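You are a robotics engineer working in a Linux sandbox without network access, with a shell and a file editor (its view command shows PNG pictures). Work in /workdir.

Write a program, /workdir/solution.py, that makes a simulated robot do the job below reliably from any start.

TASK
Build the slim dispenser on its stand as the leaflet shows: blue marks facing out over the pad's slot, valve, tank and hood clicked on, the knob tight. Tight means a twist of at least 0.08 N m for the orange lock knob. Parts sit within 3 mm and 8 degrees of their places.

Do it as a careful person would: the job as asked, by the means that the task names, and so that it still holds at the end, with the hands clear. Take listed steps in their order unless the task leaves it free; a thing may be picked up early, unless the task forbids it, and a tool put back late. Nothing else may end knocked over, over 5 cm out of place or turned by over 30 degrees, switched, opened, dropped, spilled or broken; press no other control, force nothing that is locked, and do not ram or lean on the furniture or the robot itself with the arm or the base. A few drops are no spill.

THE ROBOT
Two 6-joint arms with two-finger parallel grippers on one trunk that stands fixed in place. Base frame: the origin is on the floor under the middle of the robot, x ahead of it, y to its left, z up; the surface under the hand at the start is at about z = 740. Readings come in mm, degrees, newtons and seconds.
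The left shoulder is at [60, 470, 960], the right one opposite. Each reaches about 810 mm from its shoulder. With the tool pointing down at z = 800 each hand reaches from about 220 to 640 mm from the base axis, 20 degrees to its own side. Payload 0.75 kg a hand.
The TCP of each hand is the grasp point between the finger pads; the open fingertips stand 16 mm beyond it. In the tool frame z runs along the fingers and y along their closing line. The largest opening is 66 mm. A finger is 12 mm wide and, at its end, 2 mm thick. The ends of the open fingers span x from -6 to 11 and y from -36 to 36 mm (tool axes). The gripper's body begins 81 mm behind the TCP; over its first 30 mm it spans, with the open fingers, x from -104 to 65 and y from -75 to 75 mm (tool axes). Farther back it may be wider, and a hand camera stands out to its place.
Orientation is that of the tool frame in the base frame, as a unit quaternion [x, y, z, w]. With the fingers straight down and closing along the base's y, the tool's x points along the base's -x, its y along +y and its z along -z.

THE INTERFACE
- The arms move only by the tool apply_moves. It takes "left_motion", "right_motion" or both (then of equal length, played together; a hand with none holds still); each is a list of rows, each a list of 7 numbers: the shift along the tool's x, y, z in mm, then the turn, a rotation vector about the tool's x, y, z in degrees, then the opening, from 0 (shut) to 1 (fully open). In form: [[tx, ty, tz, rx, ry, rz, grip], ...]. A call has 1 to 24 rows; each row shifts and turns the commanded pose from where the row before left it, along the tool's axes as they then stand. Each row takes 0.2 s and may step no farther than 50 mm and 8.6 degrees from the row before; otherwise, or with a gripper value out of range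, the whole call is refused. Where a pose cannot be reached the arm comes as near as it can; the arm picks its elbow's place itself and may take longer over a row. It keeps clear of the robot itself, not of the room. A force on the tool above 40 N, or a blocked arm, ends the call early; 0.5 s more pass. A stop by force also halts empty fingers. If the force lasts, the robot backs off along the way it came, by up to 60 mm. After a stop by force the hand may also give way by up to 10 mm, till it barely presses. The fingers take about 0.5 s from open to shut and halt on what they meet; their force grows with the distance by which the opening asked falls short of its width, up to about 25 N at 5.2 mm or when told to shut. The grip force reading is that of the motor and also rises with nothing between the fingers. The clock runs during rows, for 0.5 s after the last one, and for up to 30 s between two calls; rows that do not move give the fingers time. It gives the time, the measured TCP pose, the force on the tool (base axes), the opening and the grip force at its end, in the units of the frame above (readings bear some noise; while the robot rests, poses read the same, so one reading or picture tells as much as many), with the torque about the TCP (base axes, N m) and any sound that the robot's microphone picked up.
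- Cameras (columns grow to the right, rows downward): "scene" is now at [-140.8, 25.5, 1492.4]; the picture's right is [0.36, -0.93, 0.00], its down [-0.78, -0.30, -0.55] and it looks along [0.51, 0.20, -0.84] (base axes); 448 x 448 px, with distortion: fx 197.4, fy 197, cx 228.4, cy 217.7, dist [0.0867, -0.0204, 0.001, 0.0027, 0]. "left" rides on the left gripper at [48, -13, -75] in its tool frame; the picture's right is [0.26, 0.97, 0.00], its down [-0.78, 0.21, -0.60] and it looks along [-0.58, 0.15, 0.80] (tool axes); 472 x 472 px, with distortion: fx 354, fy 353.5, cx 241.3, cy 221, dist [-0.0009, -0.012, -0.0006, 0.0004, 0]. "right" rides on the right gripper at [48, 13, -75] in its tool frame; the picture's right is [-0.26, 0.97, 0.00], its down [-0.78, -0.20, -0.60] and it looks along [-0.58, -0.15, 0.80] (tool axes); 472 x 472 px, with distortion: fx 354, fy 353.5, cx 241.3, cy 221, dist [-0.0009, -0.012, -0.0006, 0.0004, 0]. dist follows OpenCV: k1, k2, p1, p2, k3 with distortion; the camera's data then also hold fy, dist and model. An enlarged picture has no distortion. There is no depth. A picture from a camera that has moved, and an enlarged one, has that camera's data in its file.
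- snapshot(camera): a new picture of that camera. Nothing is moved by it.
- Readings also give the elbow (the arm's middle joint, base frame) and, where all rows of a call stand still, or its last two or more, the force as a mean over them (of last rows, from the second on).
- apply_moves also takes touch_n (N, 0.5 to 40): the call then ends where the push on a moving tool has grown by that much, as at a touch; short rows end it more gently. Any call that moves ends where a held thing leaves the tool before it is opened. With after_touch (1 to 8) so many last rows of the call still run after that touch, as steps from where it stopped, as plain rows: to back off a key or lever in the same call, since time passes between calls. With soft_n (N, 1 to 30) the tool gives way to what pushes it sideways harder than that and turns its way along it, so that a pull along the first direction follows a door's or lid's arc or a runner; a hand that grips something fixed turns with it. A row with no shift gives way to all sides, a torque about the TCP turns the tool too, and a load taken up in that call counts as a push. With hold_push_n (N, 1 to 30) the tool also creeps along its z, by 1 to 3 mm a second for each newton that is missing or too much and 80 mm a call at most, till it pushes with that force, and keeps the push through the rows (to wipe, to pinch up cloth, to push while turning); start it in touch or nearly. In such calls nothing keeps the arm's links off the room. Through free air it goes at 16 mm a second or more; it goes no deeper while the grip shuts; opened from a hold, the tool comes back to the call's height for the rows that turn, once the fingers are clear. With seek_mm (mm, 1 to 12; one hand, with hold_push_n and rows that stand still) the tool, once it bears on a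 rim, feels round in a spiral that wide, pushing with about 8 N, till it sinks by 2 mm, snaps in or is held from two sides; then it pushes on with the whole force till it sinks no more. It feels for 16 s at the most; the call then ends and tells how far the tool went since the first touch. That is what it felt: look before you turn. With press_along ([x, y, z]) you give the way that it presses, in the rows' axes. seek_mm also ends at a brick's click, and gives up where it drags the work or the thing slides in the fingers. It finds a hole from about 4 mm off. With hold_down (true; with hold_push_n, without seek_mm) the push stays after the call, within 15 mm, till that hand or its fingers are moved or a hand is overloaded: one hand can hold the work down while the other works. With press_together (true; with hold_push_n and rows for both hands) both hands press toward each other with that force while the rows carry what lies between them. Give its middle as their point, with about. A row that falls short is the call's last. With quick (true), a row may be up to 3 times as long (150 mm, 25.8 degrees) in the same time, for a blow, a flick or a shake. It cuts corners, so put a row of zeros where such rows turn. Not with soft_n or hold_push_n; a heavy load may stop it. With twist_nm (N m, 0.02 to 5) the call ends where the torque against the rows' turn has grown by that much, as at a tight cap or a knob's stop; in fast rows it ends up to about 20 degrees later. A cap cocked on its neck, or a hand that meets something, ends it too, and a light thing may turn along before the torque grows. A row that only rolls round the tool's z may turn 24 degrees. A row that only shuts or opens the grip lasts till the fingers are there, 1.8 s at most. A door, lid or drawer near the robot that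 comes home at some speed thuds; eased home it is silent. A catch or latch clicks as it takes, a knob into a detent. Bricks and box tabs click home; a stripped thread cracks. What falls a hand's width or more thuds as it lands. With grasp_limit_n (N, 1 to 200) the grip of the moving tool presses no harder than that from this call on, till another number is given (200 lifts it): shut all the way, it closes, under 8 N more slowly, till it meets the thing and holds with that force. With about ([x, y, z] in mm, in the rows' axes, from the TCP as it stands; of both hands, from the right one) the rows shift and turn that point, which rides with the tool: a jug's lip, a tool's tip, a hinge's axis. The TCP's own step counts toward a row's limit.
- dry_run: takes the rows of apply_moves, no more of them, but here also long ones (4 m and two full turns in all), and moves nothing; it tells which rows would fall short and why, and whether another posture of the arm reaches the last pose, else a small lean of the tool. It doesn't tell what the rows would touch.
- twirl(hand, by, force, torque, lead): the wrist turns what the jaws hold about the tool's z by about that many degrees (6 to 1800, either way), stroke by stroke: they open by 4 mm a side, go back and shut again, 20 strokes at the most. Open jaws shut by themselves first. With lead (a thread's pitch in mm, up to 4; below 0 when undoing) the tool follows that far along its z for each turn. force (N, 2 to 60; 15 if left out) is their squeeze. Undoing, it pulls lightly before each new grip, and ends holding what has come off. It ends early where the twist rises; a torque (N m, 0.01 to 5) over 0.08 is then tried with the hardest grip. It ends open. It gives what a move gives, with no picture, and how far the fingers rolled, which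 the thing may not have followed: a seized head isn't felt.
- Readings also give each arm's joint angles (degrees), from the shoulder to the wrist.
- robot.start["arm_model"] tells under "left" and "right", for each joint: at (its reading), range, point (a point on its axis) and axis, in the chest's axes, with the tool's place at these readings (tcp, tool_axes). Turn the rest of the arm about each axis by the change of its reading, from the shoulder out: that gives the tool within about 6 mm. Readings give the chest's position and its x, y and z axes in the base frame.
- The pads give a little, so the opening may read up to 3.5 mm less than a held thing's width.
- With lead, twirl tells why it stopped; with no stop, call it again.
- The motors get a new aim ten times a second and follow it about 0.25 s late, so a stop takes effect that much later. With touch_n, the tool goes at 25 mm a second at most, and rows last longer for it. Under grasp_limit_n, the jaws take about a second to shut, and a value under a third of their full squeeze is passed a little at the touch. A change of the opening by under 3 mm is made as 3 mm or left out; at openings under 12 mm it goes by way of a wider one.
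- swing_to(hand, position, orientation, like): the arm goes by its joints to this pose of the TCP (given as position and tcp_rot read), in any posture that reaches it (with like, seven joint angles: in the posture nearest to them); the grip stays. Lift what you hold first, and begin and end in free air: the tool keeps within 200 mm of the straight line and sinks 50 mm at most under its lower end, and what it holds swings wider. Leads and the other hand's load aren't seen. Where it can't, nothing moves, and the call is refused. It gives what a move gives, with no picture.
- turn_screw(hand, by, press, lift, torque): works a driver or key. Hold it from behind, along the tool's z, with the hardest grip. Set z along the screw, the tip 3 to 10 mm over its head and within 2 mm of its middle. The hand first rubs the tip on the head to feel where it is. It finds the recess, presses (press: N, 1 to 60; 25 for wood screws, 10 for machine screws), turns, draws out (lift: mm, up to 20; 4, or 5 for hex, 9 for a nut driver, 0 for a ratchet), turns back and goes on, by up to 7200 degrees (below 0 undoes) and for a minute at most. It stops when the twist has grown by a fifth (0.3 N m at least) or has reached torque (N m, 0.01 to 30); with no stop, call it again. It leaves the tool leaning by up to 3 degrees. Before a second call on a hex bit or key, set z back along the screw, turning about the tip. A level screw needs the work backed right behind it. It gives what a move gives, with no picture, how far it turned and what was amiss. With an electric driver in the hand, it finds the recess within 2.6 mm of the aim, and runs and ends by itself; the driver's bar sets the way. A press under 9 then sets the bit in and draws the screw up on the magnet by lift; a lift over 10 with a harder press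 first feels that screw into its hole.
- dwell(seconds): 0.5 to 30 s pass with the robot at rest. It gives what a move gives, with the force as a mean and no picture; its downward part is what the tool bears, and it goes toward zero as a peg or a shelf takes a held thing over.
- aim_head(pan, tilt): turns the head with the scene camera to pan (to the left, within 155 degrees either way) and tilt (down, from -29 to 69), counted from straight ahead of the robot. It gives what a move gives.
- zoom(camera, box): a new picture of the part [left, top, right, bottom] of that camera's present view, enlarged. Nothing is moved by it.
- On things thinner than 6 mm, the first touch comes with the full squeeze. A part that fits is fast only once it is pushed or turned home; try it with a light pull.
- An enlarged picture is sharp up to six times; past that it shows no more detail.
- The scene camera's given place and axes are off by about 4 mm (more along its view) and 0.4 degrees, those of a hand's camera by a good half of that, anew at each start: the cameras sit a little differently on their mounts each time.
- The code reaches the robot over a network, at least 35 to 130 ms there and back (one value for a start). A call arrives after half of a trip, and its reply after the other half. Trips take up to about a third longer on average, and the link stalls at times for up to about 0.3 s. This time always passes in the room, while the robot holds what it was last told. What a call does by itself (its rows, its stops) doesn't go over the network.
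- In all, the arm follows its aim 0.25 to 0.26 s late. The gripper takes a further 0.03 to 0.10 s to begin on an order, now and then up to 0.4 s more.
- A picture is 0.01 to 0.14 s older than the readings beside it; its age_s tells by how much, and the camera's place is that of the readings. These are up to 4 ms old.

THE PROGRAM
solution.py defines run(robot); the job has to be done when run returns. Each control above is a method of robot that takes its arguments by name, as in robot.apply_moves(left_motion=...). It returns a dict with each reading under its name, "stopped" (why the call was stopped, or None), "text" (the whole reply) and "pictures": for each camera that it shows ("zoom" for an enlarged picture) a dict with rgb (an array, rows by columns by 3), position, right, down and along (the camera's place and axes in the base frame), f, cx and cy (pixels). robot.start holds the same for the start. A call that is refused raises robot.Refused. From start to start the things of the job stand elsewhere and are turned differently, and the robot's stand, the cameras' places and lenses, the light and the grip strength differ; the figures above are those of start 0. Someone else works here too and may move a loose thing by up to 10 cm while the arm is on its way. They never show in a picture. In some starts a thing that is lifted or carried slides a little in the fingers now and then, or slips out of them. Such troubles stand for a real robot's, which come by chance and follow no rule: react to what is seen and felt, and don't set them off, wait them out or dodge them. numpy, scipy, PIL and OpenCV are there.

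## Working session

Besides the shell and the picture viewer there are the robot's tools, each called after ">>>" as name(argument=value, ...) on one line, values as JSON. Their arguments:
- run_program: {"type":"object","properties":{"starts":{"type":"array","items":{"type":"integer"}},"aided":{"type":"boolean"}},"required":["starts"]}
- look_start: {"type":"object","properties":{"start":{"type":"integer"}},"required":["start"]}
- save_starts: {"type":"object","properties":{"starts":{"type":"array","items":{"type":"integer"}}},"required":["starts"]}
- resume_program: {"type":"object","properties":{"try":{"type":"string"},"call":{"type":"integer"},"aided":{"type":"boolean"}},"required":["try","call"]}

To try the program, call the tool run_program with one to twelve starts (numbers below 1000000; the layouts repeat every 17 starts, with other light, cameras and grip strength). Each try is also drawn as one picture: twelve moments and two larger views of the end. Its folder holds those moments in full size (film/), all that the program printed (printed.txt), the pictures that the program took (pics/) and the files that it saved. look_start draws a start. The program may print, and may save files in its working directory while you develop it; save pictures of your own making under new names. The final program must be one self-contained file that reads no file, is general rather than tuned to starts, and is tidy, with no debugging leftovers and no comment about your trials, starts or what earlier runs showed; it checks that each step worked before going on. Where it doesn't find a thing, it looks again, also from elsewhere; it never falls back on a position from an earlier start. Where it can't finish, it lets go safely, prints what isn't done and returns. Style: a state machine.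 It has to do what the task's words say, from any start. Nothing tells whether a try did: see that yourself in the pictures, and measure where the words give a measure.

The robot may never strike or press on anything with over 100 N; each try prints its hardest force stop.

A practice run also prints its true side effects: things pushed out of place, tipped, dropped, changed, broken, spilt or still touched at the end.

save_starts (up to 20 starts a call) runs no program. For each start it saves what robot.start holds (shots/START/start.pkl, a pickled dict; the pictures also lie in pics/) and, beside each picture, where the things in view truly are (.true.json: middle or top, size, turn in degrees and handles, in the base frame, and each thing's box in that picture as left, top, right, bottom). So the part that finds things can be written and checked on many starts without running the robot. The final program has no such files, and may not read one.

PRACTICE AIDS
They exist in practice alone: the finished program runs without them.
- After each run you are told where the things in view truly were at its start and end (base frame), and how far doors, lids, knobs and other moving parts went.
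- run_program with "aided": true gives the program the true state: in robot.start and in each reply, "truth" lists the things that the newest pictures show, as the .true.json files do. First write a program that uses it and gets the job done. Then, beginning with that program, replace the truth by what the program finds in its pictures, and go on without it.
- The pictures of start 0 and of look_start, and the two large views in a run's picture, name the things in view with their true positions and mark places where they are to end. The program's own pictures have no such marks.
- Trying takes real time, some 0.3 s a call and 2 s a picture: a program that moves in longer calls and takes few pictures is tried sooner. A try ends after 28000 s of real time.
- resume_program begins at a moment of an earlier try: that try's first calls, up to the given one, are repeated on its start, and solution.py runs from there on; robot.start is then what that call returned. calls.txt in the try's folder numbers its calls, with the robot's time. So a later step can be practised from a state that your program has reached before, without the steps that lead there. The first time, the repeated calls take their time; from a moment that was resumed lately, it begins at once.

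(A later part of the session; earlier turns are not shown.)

View /tmp/a.png

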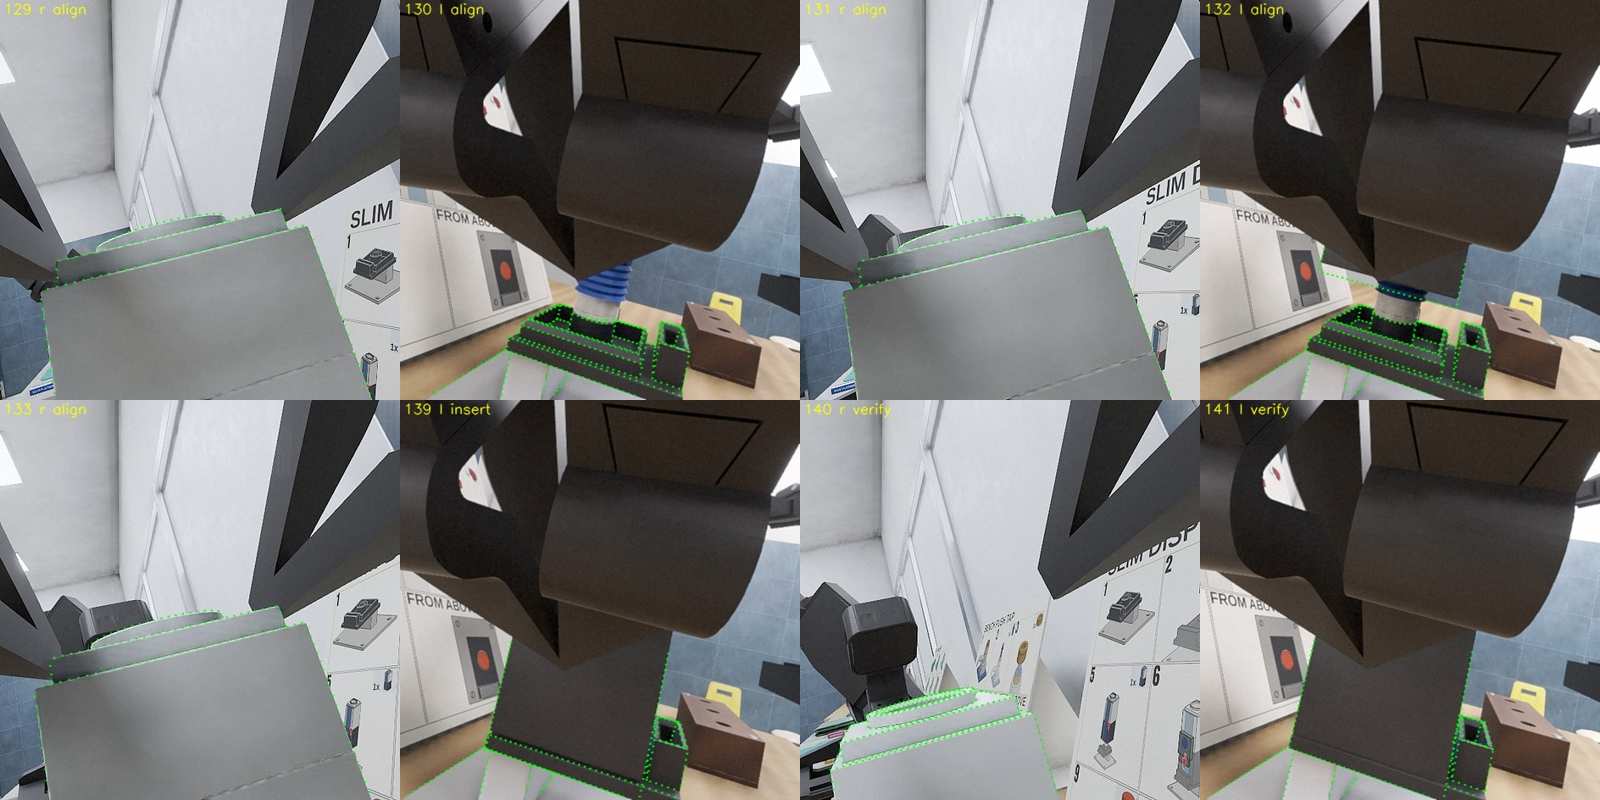

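```bash
cd /workdir && awk '/^INJECT knob/{f=1} f' runs/068_start114/log.txt | grep -E "^[A-Z]|TRUE|heard|seek|FLIP" | cut -c1-150 | awk '{ if ($1=="TRUE") printf "%s", $0; else print $0}' | head -90 | cut -c1-330
```

```text
INJECT knob align [473.4  93.6 988.1]
  t768 l1 at[469.7  98.2 999.2] lag[ 3.8  3.6 -1.7 -0.   0.1  0.3] F[ 0.4 -1.   0.9] w41.6    heard: thud 
SETBACK the knob slipped
RECOVER cpu152 #643
SURVEY cpu152 #644
   TRUE  knob(531, 12, 747, 180, -142)      seek knob True (0.81, array([532.2,  11.2, 747. ]), array([-0.,  0.,  1.]))
PLAN cpu154 #652
APPROACH knob right 26.6 35 7.2 aside[-110.   -55.    -0.2] cpu158 #652
      FLIPPED knob
SETBACK the knob is not where it was
RECOVER cpu158 #655
SURVEY cpu158 #655
PLAN cpu160 #662
APPROACH knob right 26.6 35 11.6 aside[  13.5 -271.1   13.7] cpu166 #662
GRASP cpu167 #665
   TRUE  knob(530, 12, 747, 179, -142)LIFT cpu168 #674
   TRUE  knob(530, 12, 777, 179, -142)CARRY cpu168 #676
   TRUE  knob(333, 145, 790, 91, 1)SET_DOWN knob right 27.4 34 9.4 aside[-140.   43.   13.] cpu176 #680
RELEASE knob [ 149.2 -190.5   90.7] 5 2 cpu176 #685
SURVEY cpu176 #687
   TRUE  knob(331, 142, 754, 90, 0)PLAN cpu178 #695
APPROACH knob left 26.6 55 2.0 seat cpu178 #695
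GRASP cpu179 #699
   TRUE  knob(332, 142, 753, 90, -1)LIFT cpu179 #708
   TRUE  knob(329, 143, 784, 89, -1)CARRY cpu180 #710
   TRUE  knob(477, 94, 984, 2, -142)ALIGN knob left 27.4 54 0.6 seat cpu181 #715
   TRUE  knob(477, 94, 982, 3, -142)   TRUE  knob(470, 89, 972, 1, -144)   TRUE  knob(470, 89, 971, 1, -144)   TRUE  knob(471, 91, 964, 1, -145)INSERT knob [ 0.4 11.2  0.2] 5 2 cpu185 #728
   TRUE  hood(471, 90, 936, 0) knob(471, 90, 958, 0, -145)RELEASE knob [0.2 5.9 0.9] 5 2 cpu186 #739
VERIFY knob [0.2 5.9 0.9] 5 2 cpu186 #741
   TRUE  hood(471, 90, 937, 0)WIND cpu186 #743
RUN_DOWN knob [1.1 7.1 1.4] 5 2 cpu188 #748
RUN_DOWN knob [1.2 7.1 2.1] 5 2 cpu189 #756
   TRUE  hood(470, 88, 941, 0) knob(470, 88, 962, 0, 67)SETBACK the knob is not on its seat
RECOVER cpu189 #759
SURVEY cpu189 #761
PLAN cpu191 #768
APPROACH knob left 26.6 26 0.3 seat cpu191 #768
GRASP cpu191 #771
   TRUE  hood(471, 89, 942, 0) knob(471, 89, 962, 0, 67)LIFT cpu192 #782
   TRUE  hood(471, 89, 972, 1) knob(471, 89, 993, 1, 67)CARRY cpu192 #784
   TRUE  hood(377, 112, 776, 47) knob(365, 102, 790, 47, 143)SETBACK the knob does not show in the fingers
RECOVER cpu200 #787
LIFT cpu200 #787
   TRUE  hood(375, 116, 802, 47) knob(364, 105, 816, 47, 144)CARRY cpu201 #789
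   TRUE  hood(374, 111, 775, 42) knob(364, 101, 790, 42, 145)   TRUE  hood(375, 110, 775, 42) knob(365, 100, 790, 42, 145)SETBACK the knob does not show in the fingers
RECOVER cpu209 #792
LIFT cpu209 #792
   TRUE  hood(372, 113, 803, 42) knob(362, 103, 819, 42, 145)   TRUE  hood(373, 112, 804, 42) knob(362, 103, 820, 42, 145)SETBACK the knob does not show in the fingers
RECOVER cpu213 #795
LIFT cpu213 #795
CARRY cpu213 #795
SET_DOWN knob left 27.4 19 5.2 aside[-140.    15.    -0.3] cpu216 #796
RELEASE knob [ 138.7 -163.6    2.6] 5 2 cpu216 #803
SURVEY cpu216 #805
   TRUE  hood(361, 107, 757, 0) knob(361, 107, 778, 0, 118)      seek hood True (0.98, array([360.6, 107.4, 757. ]), array([ 0., -0.,  1.]))
PLAN cpu219 #812
APPROACH hood left 56 35 0.4 seat cpu219 #812
GRASP cpu220 #815
   TRUE  knob(362, 107, 778, 0, 119)LIFT cpu221 #824
   TRUE  hood(363, 105, 822, 0) knob(363, 105, 843, 0, 120)CARRY cpu223 #827
   TRUE  hood(468, 89, 983, 2) knob(469, 89, 1004, 2, 110)   TRUE  hood(468, 89, 982, 2) knob(469, 89, 1003, 2, 110)ALIGN hood left 56.3 35 0.1 seat cpu228 #832
   TRUE  hood(468, 89, 981, 2) knob(469, 89, 1002, 2, 110)   TRUE  hood(469, 89, 980, 2) knob(469, 89, 1001, 2, 110)   TRUE  hood(471, 89, 975, 0) knob(471, 89, 996, 0, 109)   TRUE  hood(471, 90, 976, 0) knob(471, 90, 996, 0, 109)   TRUE  hood(469, 92, 956, 1) knob(469, 92, 977, 1, 109)   TRUE  hood(470, 90, 951, 1) knob(470, 90
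   TRUE  hood(469, 89, 942, 1) knob(469, 89, 963, 1, 109)   TRUE  knob(469, 89, 962, 1, 109)ALIGN hood left 56.3 35 0.1 seat cpu252 #866
   TRUE  hood(469, 89, 945, 1) knob(469, 89, 966, 1, 109)   TRUE  hood(470, 89, 946, 1) knob(470, 89, 967, 1, 109)   TRUE  hood(470, 89, 947, 1)   TRUE  hood(469, 88, 950, 0) knob(469, 88, 971, 0, 110)   TRUE  hood(469, 89, 950, 0) knob(469, 89, 971, 0, 110)   TRUE  hood(469, 89, 949, 0) knob(469, 89, 970, 0, 110)   TRUE  hood(4
   TRUE  hood(471, 90, 936, 0) knob(470, 90, 957, 0, 110)   TRUE  hood(470, 90, 936, 0)CLICK hood [0.3 0.6 0.6] 5 2 cpu269 #895
RELEASE hood [0.2 0.9 0.6] 5 2 cpu269 #897
VERIFY hood [0.2 0.9 0.6] 5 2 cpu269 #899
   TRUE  hood(470, 90, 937, 0)SURVEY cpu270 #902
      seek knob False None
SCOUT cpu272 #910
PLAN cpu272 #916
WIND cpu272 #916
RUN_DOWN knob [2.  8.4 0.8] 5 2 cpu274 #920
RUN_DOWN knob [0.7 6.8 0.5] 5 2 cpu274 #928
   TRUE  knob(470, 90, 957, 0, -37)RUN_DOWN knob [0.7 6.4 0.4] 5 2 cpu275 #937
   TRUE  hood(471, 87, 941, 0) knob(471, 87, 962, 0, 169)SETBACK the knob is not on its seat
RECOVER cpu275 #940
SURVEY cpu275 #942
      seek hood False (np.float64(0.44), array([624.8, 221.5, 756.8]), array([-0.3,  0. , -1. ]))
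      seek hood False (np.float64(0.45), array([620.8, 225.7, 760. ]), array([-0.3,  0.1, -0.9]))
      seek strainer False None
SCOUT cpu287 #949
      seek strainer False None
      seek strainer False None
      seek strainer False None
      seek strainer False None
      seek strainer False None
      seek strainer False None
      seek strainer False None
SETBACK the strainer is nowhere to be seen
```

```bash
cd /workdir && awk '/^[A-Z]/{s=$1" "$2} /heard/{print s, "|", $0} /TRUE.*hood\(4[67]/{print "      " s, $0}' runs/068_start114/log.txt | sed 's/lag\[[^]]*\]//' | cut -c1-170 | awk '/TRUE/{if($0~/93[4-8]/)print; next} {print}' | head -50
```

```text
CLICK valve |   t224 r4 at[470.1  81.2 846.8]  F[-4.1 -5.6 21.4] w20.5    heard: snap 
CLICK tank |   t421 l4 at[467.8  95.3 905. ]  F[ 1.7  0.5 28.7] w55.4    heard: snap 
INSERT strainer |   t607 l1 at[463.4  99.4 957.6]  F[ 0.1 -0.3  1.3] w38.6    heard: pop 
INSERT strainer |   t608 l2 at[463.2  99.5 953.5]  F[-1.5  0.7  2.2] w38.6    heard: snap 
INSERT strainer |   t612 l1 at[464.2  99.6 938.7]  F[-1.7  0.1  3.5] w38.6    heard: pop 
INSERT strainer |   t614 l4 at[463.   99.3 939.2]  F[-3.7  4.  -0.2] w38.6    heard: snap 
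RELEASE strainer |   t617 l1 at[463.5  97.9 939.3]  F[-0.4  0.1 -0.4] w52.7    heard: snap 
      INSERT hood    TRUE  hood(470, 90, 936, 1)
      VERIFY hood    TRUE  hood(471, 90, 937, 0)
INJECT knob |   t768 l1 at[469.7  98.2 999.2]  F[ 0.4 -1.   0.9] w41.6    heard: thud 
      INSERT knob    TRUE  hood(471, 90, 936, 0) knob(471, 90, 958, 0, -145)
      VERIFY knob    TRUE  hood(471, 90, 937, 0)
      INSERT hood    TRUE  hood(471, 90, 936, 0) knob(470, 90, 957, 0, 110)
      INSERT hood    TRUE  hood(470, 90, 936, 0)
      VERIFY hood    TRUE  hood(470, 90, 937, 0)
```

```bash
cd /workdir && sed -n '1,/^def merit/p' src/c_vision.py
```

```text
# --------------------------------------------------------------------------- pictures

PAINTS = dict(                          # ranges of hue, saturation and value
    blue=((203, 236), (0.36, 2), (0.15, 2)), brown=((10, 29), (0.3, 0.72), (0.05, 0.52)),
    dark=((-99, 999), (-1, 0.48), (-1, 0.5)), grey=((-99, 999), (-1, 0.24), (0.26, 0.82)),
    sheen=((-99, 999), (-1, 0.2), (-1, 0.66)), steel=((-99, 999), (-1, 0.23), (0.2, 2)), white=((-99, 999), (-1, 0.25), (0.45, 2)),
    orange=((10, 31), (0.64, 2), (0.33, 2)), peach=((8, 28), (0.3, 2), (0.76, 2)),
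    red=((-12, 10), (0.55, 2), (0.15, 2)),
    yellow=((32, 60), (0.65, 2), (0.15, 2)), wood=((28, 47), (0.22, 0.66), (0.3, 2)))
GLARED = dict(dark='sheen', orange='peach')             # what flat tops turn into under a lamp
CLEAR = 0.7                             # a fit of this merit ends a search
SHRINK = 3                              # coarse searches run on a picture this many times smaller


def agreement(hsv, paint, slack=0.0):
    """How well colours agree with a paint, from 0 to 1. Slack allows for deep shade, coloured light and glare."""
    low, high = np.array(PAINTS[paint], np.float32).T
    inside = np.minimum(hsv - low + np.float32([8, 0.15, 0.3]) * slack, high - hsv + np.float32([8, 0.15, 0]) * slack)
    glare = agreement(hsv, GLARED[paint]) if paint in GLARED else 0
    if paint == 'dark' and slack:
        glare = np.maximum(glare, 0.6 * agreement(hsv, 'steel'))
    return np.maximum(np.clip(inside / np.float32([4, 0.08, 0.08]) + 0.5, 0, 1).min(-1), glare)


class Fixed:
    def __init__(self, T):
        self.pose = T


class View:
    """One picture without distortion; `frame.pose` tells where its camera is."""

    def __init__(self, picture, frame=None):
        self.rgb = np.ascontiguousarray(picture['rgb'])
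        self.f, self.centre = float(picture['f']), np.array([picture['cx'], picture['cy']], float)
        self.size = np.array(self.rgb.shape[1::-1])
        self.frame = frame or Fixed(camera_of(picture))
        self.soft = cv2.GaussianBlur(self.rgb.astype(np.float32), (0, 0), 0.8)
        self.hsv = cv2.cvtColor(self.soft / 255, cv2.COLOR_RGB2HSV)
        self.hsv[..., 0] = wrap(self.hsv[..., 0] - 120) + 120
        self.maps = {}

    @property
    def camera(self):
        return self.frame.pose

    @property
    def eye(self):
        return self.camera[:3, 3]

    def project(self, points):
        local = apply(inv(self.camera), points)
        depth = np.maximum(local[..., 2], 1.0)
        return self.centre + self.f * local[..., :2] / depth[..., None], depth

    def ray(self, uv):
        aside = (np.asarray(uv) - self.centre) / self.f
        ray = aside @ self.camera[:3, :2].T + self.camera[:3, 2]
        return ray / np.linalg.norm(ray, axis=-1, keepdims=True)

    def at_height(self, uv, z):
        ray = self.ray(uv)
        return self.eye + ray * (z - self.eye[2]) / np.minimum(ray[..., 2:], -0.01)

    def within(self, uv, margin=3):
        return ((uv > margin) & (uv < self.size - 1 - margin)).all(-1)

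    def paint(self, name):
        if name not in self.maps:
            self.maps[name] = agreement(self.hsv, name)
        return self.maps[name]

    def colours(self, uv):
        u, v = uv.round().astype(int).T
        return self.hsv[v, u]

    def coarse(self, name):
        """A shrunken map with a blank border, of a paint or of the edges across one of eight directions."""
        if ('coarse', name) not in self.maps:
            found = self.edge_maps() if name not in PAINTS else {name: shrunk(self.paint(name))}
            self.maps.update({('coarse', key): np.pad(m, 200) for key, m in found.items()})
        return self.maps['coarse', name]

    def edge_maps(self):
        small = shrunk(np.sqrt(self.soft + 4) * 16)
        gx, gy = cv2.Sobel(small, cv2.CV_32F, 1, 0) / 8, cv2.Sobel(small, cv2.CV_32F, 0, 1) / 8
        best = (gx ** 2 + gy ** 2).argmax(2)[..., None]
        gx, gy = np.take_along_axis(gx, best, 2)[..., 0], np.take_along_axis(gy, best, 2)[..., 0]
        power, way = gx ** 2 + gy ** 2, np.arctan2(gy, gx)
        power = power / (power + 4.0 ** 2)
        return {k: cv2.GaussianBlur(power * (np.cos(way - k * np.pi / 8) ** 6 - 0.22), (0, 0), 0.8) for k in range(8)}


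def blocked(eye, points, blockers):
    """Which points lie behind any of the blockers, given as pairs of shape and pose."""
    hidden = np.zeros(len(points), bool)
    for shape, T in blockers:
        source, local = apply(inv(T), eye), apply(inv(T), points)
        rays = local - source
        share = np.clip(rays @ (shape.middle - source) / (rays ** 2).sum(1), 0, 1)
        near = ~hidden & (np.linalg.norm(source + share[:, None] * rays - shape.middle, axis=1) < shape.radius)
        if near.any():
            hidden[near] = shape.hides(source, local[near])
    return hidden


def shrunk(image):
    rows, columns = np.array(image.shape[:2]) // SHRINK
    return cv2.resize(image[:rows * SHRINK, :columns * SHRINK], (columns, rows), interpolation=cv2.INTER_AREA)


def camera_of(picture):
    u, _, vt = np.linalg.svd(np.c_[picture['right'], picture['down'], picture['along']])
    return pose(picture['position'], u @ vt)


def joined(tiles):
    """One picture out of several enlarged parts of the same view."""
    f = np.mean([t['f'] for t in tiles])
    corners = np.array([[(0 - t['cx'], 0 - t['cy']), np.array(t['rgb'].shape[1::-1]) - (t['cx'], t['cy'])] for t in tiles])
    corners = corners * f / np.array([t['f'] for t in tiles])[:, None, None]
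    low, high = corners[:, 0].min(0), corners[:, 1].max(0)
    rgb = np.zeros((*(high - low).astype(int)[::-1], 3), np.uint8)
    for tile, corner in zip(tiles, corners[:, 0]):
        cv2.warpAffine(tile['rgb'], np.c_[np.eye(2) * f / tile['f'], corner - low], rgb.shape[1::-1], rgb,
                       cv2.INTER_LINEAR, cv2.BORDER_TRANSPARENT)
    return dict(tiles[0], rgb=rgb, f=f, cx=-low[0], cy=-low[1])


# --------------------------------------------------------------------------- fitting shapes to pictures

class Trace:
    """The visible edges of a shape in one view, with the picture's edges found near them."""

    def __init__(self, view, shape, T, blockers=(), spacing=5.0, margin=3):
        eye = apply(inv(T), view.eye)
        depth = np.linalg.norm(eye - shape.middle)
        self.edges, self.shares = shape.edge_samples(eye, max(spacing * depth / view.f, shape.radius / 45))
        points, ways = shape.on_edges(self.edges, self.shares)
        own = ~shape.hides(eye, points)
        keep = own & view.within(view.project(apply(T, points))[0], margin)
        keep[keep] = ~blocked(view.eye, apply(T, points[keep]), blockers)
        self.share_seen = keep.sum() / max(own.sum(), 1)
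        self.view, self.points, self.ways = view, points[keep], ways[keep]
        self.edges, self.shares = self.edges[keep], self.shares[keep]
        self.place(T)

    def place(self, T):
        self.uv = self.view.project(apply(T, self.points))[0]
        along = self.view.project(apply(T, self.points + 0.1 * self.ways))[0] - self.uv
        self.along = along / np.maximum(np.linalg.norm(along, axis=1), 1e-9)[:, None]
        self.across = self.along[:, ::-1] * (1, -1)

    def search(self, reach, keep=4):
        """Finds the strongest steps in colour across each edge, up to `reach` pixels from it."""
        steps = np.arange(-reach - 2, reach + 3, dtype=float)
        grid = self.uv[:, None] + steps[None, :, None] * self.across[:, None]
        profile = sum(cv2.remap(self.view.soft, (grid + t * self.along[:, None]).astype(np.float32), None,
                                cv2.INTER_LINEAR, borderMode=cv2.BORDER_REPLICATE) for t in (-3, -1.5, 0, 1.5, 3)) / 5
        slope = np.linalg.norm(profile[:, 2:] - profile[:, :-2], axis=2) / 2
        left, mid, right = slope[:, :-2], slope[:, 1:-1], slope[:, 2:]
        peaks = np.where((mid >= left) & (mid > right), mid, 0) * 8 / np.sqrt(profile[:, 2:-2].mean(2) + 4)
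        best = np.argsort(-peaks, axis=1)[:, :keep]
        fine = (left - right) / np.minimum(2 * (left - 2 * mid + right), -1e-6)
        self.offsets = steps[2:-2][best] + np.clip(np.take_along_axis(fine, best, 1), -0.5, 0.5)
        height = np.take_along_axis(peaks, best, 1)
        self.strength = height ** 2 / (height ** 2 + 3.0 ** 2) * np.sqrt(height / np.maximum(height[:, :1], 1e-6))

    def errors(self, points, scale):
        """Signed distances in pixels from the projected points to the likeliest found edges, and their weights."""
        moved_by = np.einsum('ij,ij->i', self.view.project(points)[0] - self.uv, self.across)
        errors = self.offsets - moved_by[:, None]
        weights = self.strength / (1 + (errors / scale) ** 2) ** 2
        best = weights.argmax(1)[:, None]
        return np.take_along_axis(errors, best, 1)[:, 0], np.take_along_axis(weights, best, 1)[:, 0]

    def slopes(self, points, pivot):
        """Change of those distances per mm of shift and per degree of turn about the pivot."""
        camera = self.view.camera
        local = apply(inv(camera), points)
        g = np.c_[self.across, -np.einsum('ij,ij->i', self.across, local[:, :2]) / local[:, 2]]
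        g = (g * self.view.f / local[:, 2:]) @ camera[:3, :3].T
        return np.c_[g, np.radians(np.cross(points - pivot, g))]


def painted(view, shape, T, blockers, count=80):
    """Pixels that should show the shape's faces, with their paints."""
    points, paints = shape.face_samples(apply(inv(T), view.eye), count)
    points = apply(T, points)
    keep = ~blocked(view.eye, points, blockers)
    return view.project(points[keep])[0], paints[keep]


def change(shape, A, B):
    """Shift of the shape's middle and turn about it, from pose A to pose B."""
    return np.r_[apply(B, shape.middle) - apply(A, shape.middle), turn_of(B @ inv(A))]


def changed(shape, T, step):
    return pose(step[:3]) @ turned_about(T, apply(T, shape.middle), turn(step[3:]))


class Fit:
    """A shape's pose fitted to the edges in a view, starting at T. `cover` is the covariance of its change from
    the prior pose. `weight` and `pull` hold what the picture alone says, as a quadratic about the result."""

    def __init__(self, view, shape, T, cover, prior=None, blockers=(), reaches=(10, 6, 4, 2)):
        prior = T if prior is None else prior
        stiffness = np.linalg.inv(cover + np.eye(6) * 1e-6)
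        self.pose, self.score, self.likeness, self.share_seen = T, 0.0, 0.0, 0.0
        self.edges = self.paint = 0.0
        per_mm = view.f / view.project(apply(T, shape.middle))[1]
        for i, reach in enumerate(reaches):
            if i % 2 == 0:
                trace = Trace(view, shape, T, blockers)
            if len(trace.points) < 12:
                return
            trace.place(T)
            trace.search(reach)
            for scale in (0.8, 0.6, 0.4, 0.4):
                points = apply(T, trace.points)
                errors, weights = trace.errors(points, max(reach * scale, 0.25 * per_mm, 1.0))
                J = trace.slopes(points, apply(T, shape.middle))
                weights = weights / ((0.6 * reach) ** 2 + (0.3 * per_mm) ** 2)
                self.weight, pull = J.T @ (J * weights[:, None]), J.T @ (errors * weights)
                step = np.linalg.solve(stiffness + self.weight, pull - stiffness @ change(shape, prior, T))
                T, self.pull = changed(shape, T, step), pull - self.weight @ step
        self.pose, self.share_seen = T, trace.share_seen
        self.edges = float(trace.errors(apply(T, trace.points), max(2.0, 0.45 * per_mm))[1].mean())
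        spots, paints = painted(view, shape, T, blockers)
        inside = view.within(spots, 0)
        colours, paints = view.colours(spots[inside]), paints[inside]
        strict, self.paint = (sum(agreement(colours[paints == paint], paint, slack).sum() for paint in set(paints))
                              / max(len(paints), 1) for slack in (0.0, 1.0))
        self.score = self.edges * min(1.0, strict + 0.2)
        self.likeness = self.edges * min(1.0, self.paint + 0.4)


def slide(view, shape, T, reach_mm, blockers=(), count=3):
    """Slides the shape's edges and paints over the picture. Returns the best scores, each with the ray on which
    the shape's middle then lies."""
    uv, depth = view.project(apply(T, shape.middle))
    reach = int(min(reach_mm * view.f / depth / SHRINK, 60)) + 1
    trace = Trace(view, shape, T, blockers, 6.0, -reach * SHRINK // 2)
    spots, paints = painted(view, shape, T, blockers, 50)
    if len(trace.points) < 10 or not len(spots):
        return []
    ways = np.round(np.arctan2(trace.across[:, 1], trace.across[:, 0]) / np.pi * 8).astype(int) % 8
    score = np.zeros((2 * reach + 1,) * 2, np.float32)
    for places, names, weight in ((trace.uv, ways, 1.0), (spots, paints, 0.5)):
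        corners = np.round(np.clip(places + 0.5, -300, view.size + 300) / SHRINK - 0.5).astype(int) + 200 - reach
        for (u, v), name in zip(corners, names):
            score += view.coarse(name)[v:v + 2 * reach + 1, u:u + 2 * reach + 1] * (weight / len(names))
    found = []
    for _ in range(count):
        v, u = np.unravel_index(score.argmax(), score.shape)
        found.append((float(score[v, u]) * trace.share_seen ** 0.3, view.ray(uv + (np.array([u, v]) - reach) * SHRINK)))
        score[max(v - 3, 0):v + 4, max(u - 3, 0):u + 4] = -1
    return found


def blobs(view, paint, size, height, allowed, blockers, count):
    """Places at that height where a patch of the paint, about that many mm across, stands out."""
    depth = np.linalg.norm(view.at_height(view.size / 2, height) - view.eye)
    sigma = 0.3 * size * view.f / depth / SHRINK
    small = shrunk(view.paint(paint))

    def beneath(where, z=height):
        return view.at_height((np.argwhere(where)[:, ::-1] + 0.5) * SHRINK, z)

    small[small > 0] *= allowed(beneath(small > 0))
    small[small > 0] *= ~blocked(view.eye, beneath(small > 0, TABLE - 3), blockers)
    strength = cv2.GaussianBlur(small, (0, 0), sigma) - 0.6 * cv2.GaussianBlur(small, (0, 0), 2.5 * sigma)
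    peaks = (strength > 0.06) & (strength == cv2.dilate(strength, np.ones((2 * int(sigma) + 3,) * 2)))
    return beneath(peaks)[np.argsort(-strength[peaks])[:count]]


def table_outline(view):
    """The outline of the bench's top in the base frame's x and y."""
    wood = cv2.morphologyEx(shrunk(agreement(view.hsv, 'wood', 0.4)), cv2.MORPH_OPEN, np.ones((5, 5))) > 0.7
    _, labels, sizes, _ = cv2.connectedComponentsWithStats(wood.astype(np.uint8))
    large = 1 + np.nonzero(sizes[1:, cv2.CC_STAT_AREA] > 0.03 * wood.sum())[0]
    corners = cv2.convexHull(np.argwhere(np.isin(labels, large))[:, ::-1].astype(np.int32))[:, 0]
    return view.at_height((corners + 0.5) * SHRINK, TABLE)[:, :2]


def lying_cover(mm=15.0, degrees=8.0):
    return np.diag([mm, mm, 0.3, 0.1, 0.1, degrees]) ** 2


def best_placed(view, shape, starts, reach_mm, blockers, reaches=(7, 5, 3, 2)):
    """The best fit of a shape that keeps its height and tilt, out of several rough poses."""
    trials = []
    for T in starts:
        middle = apply(T, shape.middle)
        trials += [(score, pose(view.eye + ray * (middle[2] - view.eye[2]) / ray[2] - middle) @ T)
                   for score, ray in slide(view, shape, T, reach_mm, blockers, 2)]
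    trials.sort(key=lambda trial: -trial[0])
    fits = [Fit(view, shape, T, lying_cover(), blockers=blockers, reaches=reaches) for _, T in trials[:6]]
    return max(fits, key=merit, default=None)


def merit(fit):
```

```bash
cd /workdir && grep -n "^def \|^class \|    def " src/a_geom.py; sed -n '/^def spread/,/^def /p;/^def align/,/^def /p;/^def turned_about/,/^def /p' src/a_geom.py src/f_belief.py; sed -n '1,/^class Frame/p' src/f_belief.py; grep -l "seek .* False.*" runs/0[456]*/log.txt | xargs grep -c "seek" | wc -l; for f in runs/0[456]*/log.txt; do awk -v f=$f '/seek .* False \(/{p=$2; l=$0; next} /seek .* True/{if(p==$2) print f, NR, $0} {p=""}' $f; done | cut -c1-170 | head
```

```text
13:def unit(v):
18:def turn(vector):
23:def turns_about(axis, degrees):
29:def turn_of(matrix):
34:def pose(position=(0, 0, 0), rotation=None):
42:def spin(x=0.0, y=0.0, z=0.0):
46:def shift(x=0.0, y=0.0, z=0.0):
50:def inv(T):
54:def apply(T, points):
58:def angle(a, b):
62:def align(a, b):
70:def turned_about(T, point, rotation):
74:def heading(v):
78:def wrap(degrees, period=360.0):
82:def blend(A, B, share):
86:def gap(A, B):
93:def lathe(profile, paint, at=(0, 0), sides=32):
101:def prism(profile, paint, at=(0, 0)):
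108:def block(hx, hy, z0, z1, paint, at=(0, 0)):
112:def pillow(hx, hy, z0, z1, r, paint):
122:def moved(skin, T):
126:class Shape:
130:    def __init__(self, skins):
157:    def facing(self, eye):
160:    def hides(self, eye, points, slack=0.6):
177:    def edge_samples(self, eye, spacing):
189:    def on_edges(self, edges, shares):
193:    def face_samples(self, eye, count):
207:class Solid:
210:    def __init__(self, half, z0, z1, at=(0, 0), placed=np.eye(4)):
216:    def distance(self, T, points):
225:    def surface(self, spacing):
def align(a, b):
    """Shortest rotation that takes direction a to direction b."""
    axis = np.cross(unit(a), unit(b))
    if np.linalg.norm(axis) < 1e-9:
        axis = np.cross(a, (0.31, 0.87, 0.38))
    return turn(unit(axis) * angle(a, b))


def turned_about(T, point, rotation):
def turned_about(T, point, rotation):
    return pose(point) @ pose(rotation=rotation) @ pose(-np.asarray(point)) @ T


def heading(v):
def spread(mm, degrees):
    return np.diag(np.r_[np.ones(3) * mm, np.ones(3) * degrees] ** 2)


class Belief:
    """One Kalman filter over the errors of all frames: cameras, joints, tools and things."""

    def __init__(self):
        self.frames, self.cover = [], np.zeros((0, 0))

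    def enrol(self, frame, cover):
        self.frames.append(frame)
        self.cover = np.pad(self.cover, (0, 6))
        self.cover[-6:, -6:] = cover
        return slice(len(self.cover) - 6, len(self.cover))

    def slopes(self, frame, pivot):
        """How a frame shifts and turns at the pivot with each of the errors."""
        J = np.zeros((6, len(self.cover)))
        while isinstance(frame, Frame):
            J[:, frame.slot] = frame.slopes(pivot)
            frame = frame.parent
        return J

    def between(self, frame, other, pivot):
        J = self.slopes(frame, pivot) - self.slopes(other, pivot)
        return J, J @ self.cover @ J.T

    def absorb(self, frame, view, shape, fit):
        """Takes in a fit of the shape that belongs to the frame."""
        middle = apply(fit.pose, shape.middle)
        ray, depth = unit(middle - view.eye), np.linalg.norm(middle - view.eye)
        floor = spread(0.15, np.degrees(0.15 / shape.radius))
        floor[:3, :3] += np.outer(ray, ray) * (0.12 * depth / shape.radius) ** 2
        damping = np.linalg.inv(np.eye(6) + fit.weight @ floor)
        weight, pull = damping @ fit.weight, damping @ fit.pull
        J, cover = self.between(frame, view.frame, middle)
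        gain = self.cover @ J.T @ np.linalg.inv(np.eye(6) + weight @ cover)
        seen, done = inv(view.camera) @ fit.pose, np.zeros(len(self.cover))
        for _ in range(3):
            step = gain @ (weight @ (change(shape, frame.pose, view.camera @ seen) + J @ done) + pull) - done
            for each in self.frames:
                each.correct(step[each.slot])
            done += step
        self.cover -= gain @ weight @ J @ self.cover
        self.cover = (self.cover + self.cover.T) / 2


class Frame:
    """A pose relative to a parent (None: the base frame) whose error the belief tracks, in its own axes."""

    def __init__(self, belief, local, parent, cover):
        self.belief, self.local, self.parent = belief, local, parent
        self.slot = belief.enrol(self, cover)

    @property
    def pose(self):
        return self.local if self.parent is None else self.parent.pose @ self.local

    def slopes(self, pivot):
        T = self.pose
        return lever(pivot - T[:3, 3]) @ np.kron(np.eye(2), T[:3, :3])

    def correct(self, step):
        self.local = self.local @ pose(step[:3], turn(step[3:]))

    def loosen(self, cover, pivot):
        """Adds doubt, given in the base frame's axes about the pivot."""
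        own = np.linalg.inv(self.slopes(pivot))
        self.belief.cover[self.slot, self.slot] += own @ cover @ own.T

    def fade(self, share):
        self.belief.cover[self.slot] *= share
        self.belief.cover[:, self.slot] *= share

    def hang_on(self, parent):
        """Makes the frame go along with another parent from now on."""
        T, belief = self.pose, self.belief
        rows = np.linalg.solve(self.slopes(T[:3, 3]), belief.between(self, parent, T[:3, 3])[0])
        belief.cover[self.slot] = rows @ belief.cover
        belief.cover[:, self.slot] = belief.cover @ rows.T
        self.parent, self.local = parent, T if parent is None else inv(parent.pose) @ T


class Joints(Frame):
    """The tool as the joint readings place it, once each joint's own offset is added."""

    def __init__(self, belief, arm):
        super().__init__(belief, None, None, np.diag([1.0, 1.0, 1.5, 2.5, 2.5, 2.5]) ** 2)
        self.arm, self.offsets, self.known = arm, np.zeros(6), (None, None)

    @property
    def pose(self):
        q = self.arm.q + self.offsets
        if not np.array_equal(q, self.known[0]):
            self.known = q, self.arm.chain.tool(q)
        return self.known[1]

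    def slopes(self, pivot):
        return lever(pivot - self.pose[:3, 3]) @ self.arm.chain.jacobian(self.arm.q + self.offsets)

    def correct(self, step):
        self.offsets = self.offsets + step


class Thing(Frame):
    def __init__(self, belief, name, kind):
        super().__init__(belief, np.eye(4), None, np.zeros((6, 6)))
        self.name, self.kind, self.shape, self.found = name, kind, kind.shape, False
        self.misses = 0                 # the number of views in a row that should have shown it and did not
        self.scores = {}                # how well it last fitted in each camera
        self.sure = 0.0                 # how clearly it has been seen which way round it lies; 1 settles that

    @property
    def middle(self):
        return apply(self.pose, self.shape.middle)

    @property
    def corners(self):
        low, high = self.shape.low, self.shape.high
        return apply(self.pose, [(x, y, z) for x in (low[0], high[0]) for y in (low[1], high[1]) for z in (low[2], high[2])])

    def put(self, T, cover, parent=None):
        """Forgets what was known and starts anew from this pose."""
        self.parent, self.local, self.found = parent, T if parent is None else inv(parent.pose) @ T, True
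        self.misses = 0
        self.fade(0.0)
        self.loosen(cover, self.middle)


# --------------------------------------------------------------------------- what is known, and how well

def lever(arm):
    """Carries a shift and turn over to a point that lies `arm` away."""
    M = np.eye(6)
    M[:3, 3:] = np.radians(np.cross(arm, np.eye(3)))
    return M


def spread(mm, degrees):
    return np.diag(np.r_[np.ones(3) * mm, np.ones(3) * degrees] ** 2)


class Belief:
    """One Kalman filter over the errors of all frames: cameras, joints, tools and things."""

    def __init__(self):
        self.frames, self.cover = [], np.zeros((0, 0))

    def enrol(self, frame, cover):
        self.frames.append(frame)
        self.cover = np.pad(self.cover, (0, 6))
        self.cover[-6:, -6:] = cover
        return slice(len(self.cover) - 6, len(self.cover))

    def slopes(self, frame, pivot):
        """How a frame shifts and turns at the pivot with each of the errors."""
        J = np.zeros((6, len(self.cover)))
        while isinstance(frame, Frame):
            J[:, frame.slot] = frame.slopes(pivot)
            frame = frame.parent
        return J

    def between(self, frame, other, pivot):
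        J = self.slopes(frame, pivot) - self.slopes(other, pivot)
        return J, J @ self.cover @ J.T

    def absorb(self, frame, view, shape, fit):
        """Takes in a fit of the shape that belongs to the frame."""
        middle = apply(fit.pose, shape.middle)
        ray, depth = unit(middle - view.eye), np.linalg.norm(middle - view.eye)
        floor = spread(0.15, np.degrees(0.15 / shape.radius))
        floor[:3, :3] += np.outer(ray, ray) * (0.12 * depth / shape.radius) ** 2
        damping = np.linalg.inv(np.eye(6) + fit.weight @ floor)
        weight, pull = damping @ fit.weight, damping @ fit.pull
        J, cover = self.between(frame, view.frame, middle)
        gain = self.cover @ J.T @ np.linalg.inv(np.eye(6) + weight @ cover)
        seen, done = inv(view.camera) @ fit.pose, np.zeros(len(self.cover))
        for _ in range(3):
            step = gain @ (weight @ (change(shape, frame.pose, view.camera @ seen) + J @ done) + pull) - done
            for each in self.frames:
                each.correct(step[each.slot])
            done += step
        self.cover -= gain @ weight @ J @ self.cover
        self.cover = (self.cover + self.cover.T) / 2


class Frame:
26
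runs/049_start49/log.txt 60       seek hood True (np.float32(0.56), array([ 358.7, -235.4,  758.6]), array([-0. ,  0.3, -0.9]))
runs/049_start49/log.txt 88       seek hood True (0.59, array([284.9, -64.7, 760.9]), array([ 0.5,  0.1, -0.9]))
runs/049_start49/log.txt 162       seek hood True (np.float32(0.58), array([ 592.9, -136.7,  767.7]), array([ 0.6, -0.3, -0.8]))
runs/052_start53/log.txt 965       seek hood True (0.78, array([ 293.1, -248.3,  771. ]), array([-1. ,  0.2,  0.1]))
runs/052_start53/log.txt 1043       seek hood True (0.9, array([ 290.2, -262.8,  775.4]), array([-1. ,  0.2,  0.1]))
runs/052_start53/log.txt 1165       seek hood True (0.72, array([ 759.9, -110.2,  770.3]), array([ 0.5, -0.8, -0.3]))
runs/055_start53/log.txt 52       seek hood True (0.76, array([455.9,  64.3, 768.6]), array([0. , 0.4, 0.9]))
runs/064_start72/log.txt 34       seek nozzle True (0.59, array([345.3, 317.2, 750.2]), array([-0.8,  0.6,  0.2]))
runs/064_start72/log.txt 46       seek nozzle True (0.62, array([456.1,  56.3, 750.3]), array([ 1. , -0. ,  0.2]))
runs/064_start72/log.txt 78       seek nozzle True (0.64, array([ 300.8, -189.4,  760. ]), array([ 0. , -0.1,  1. ]))
```

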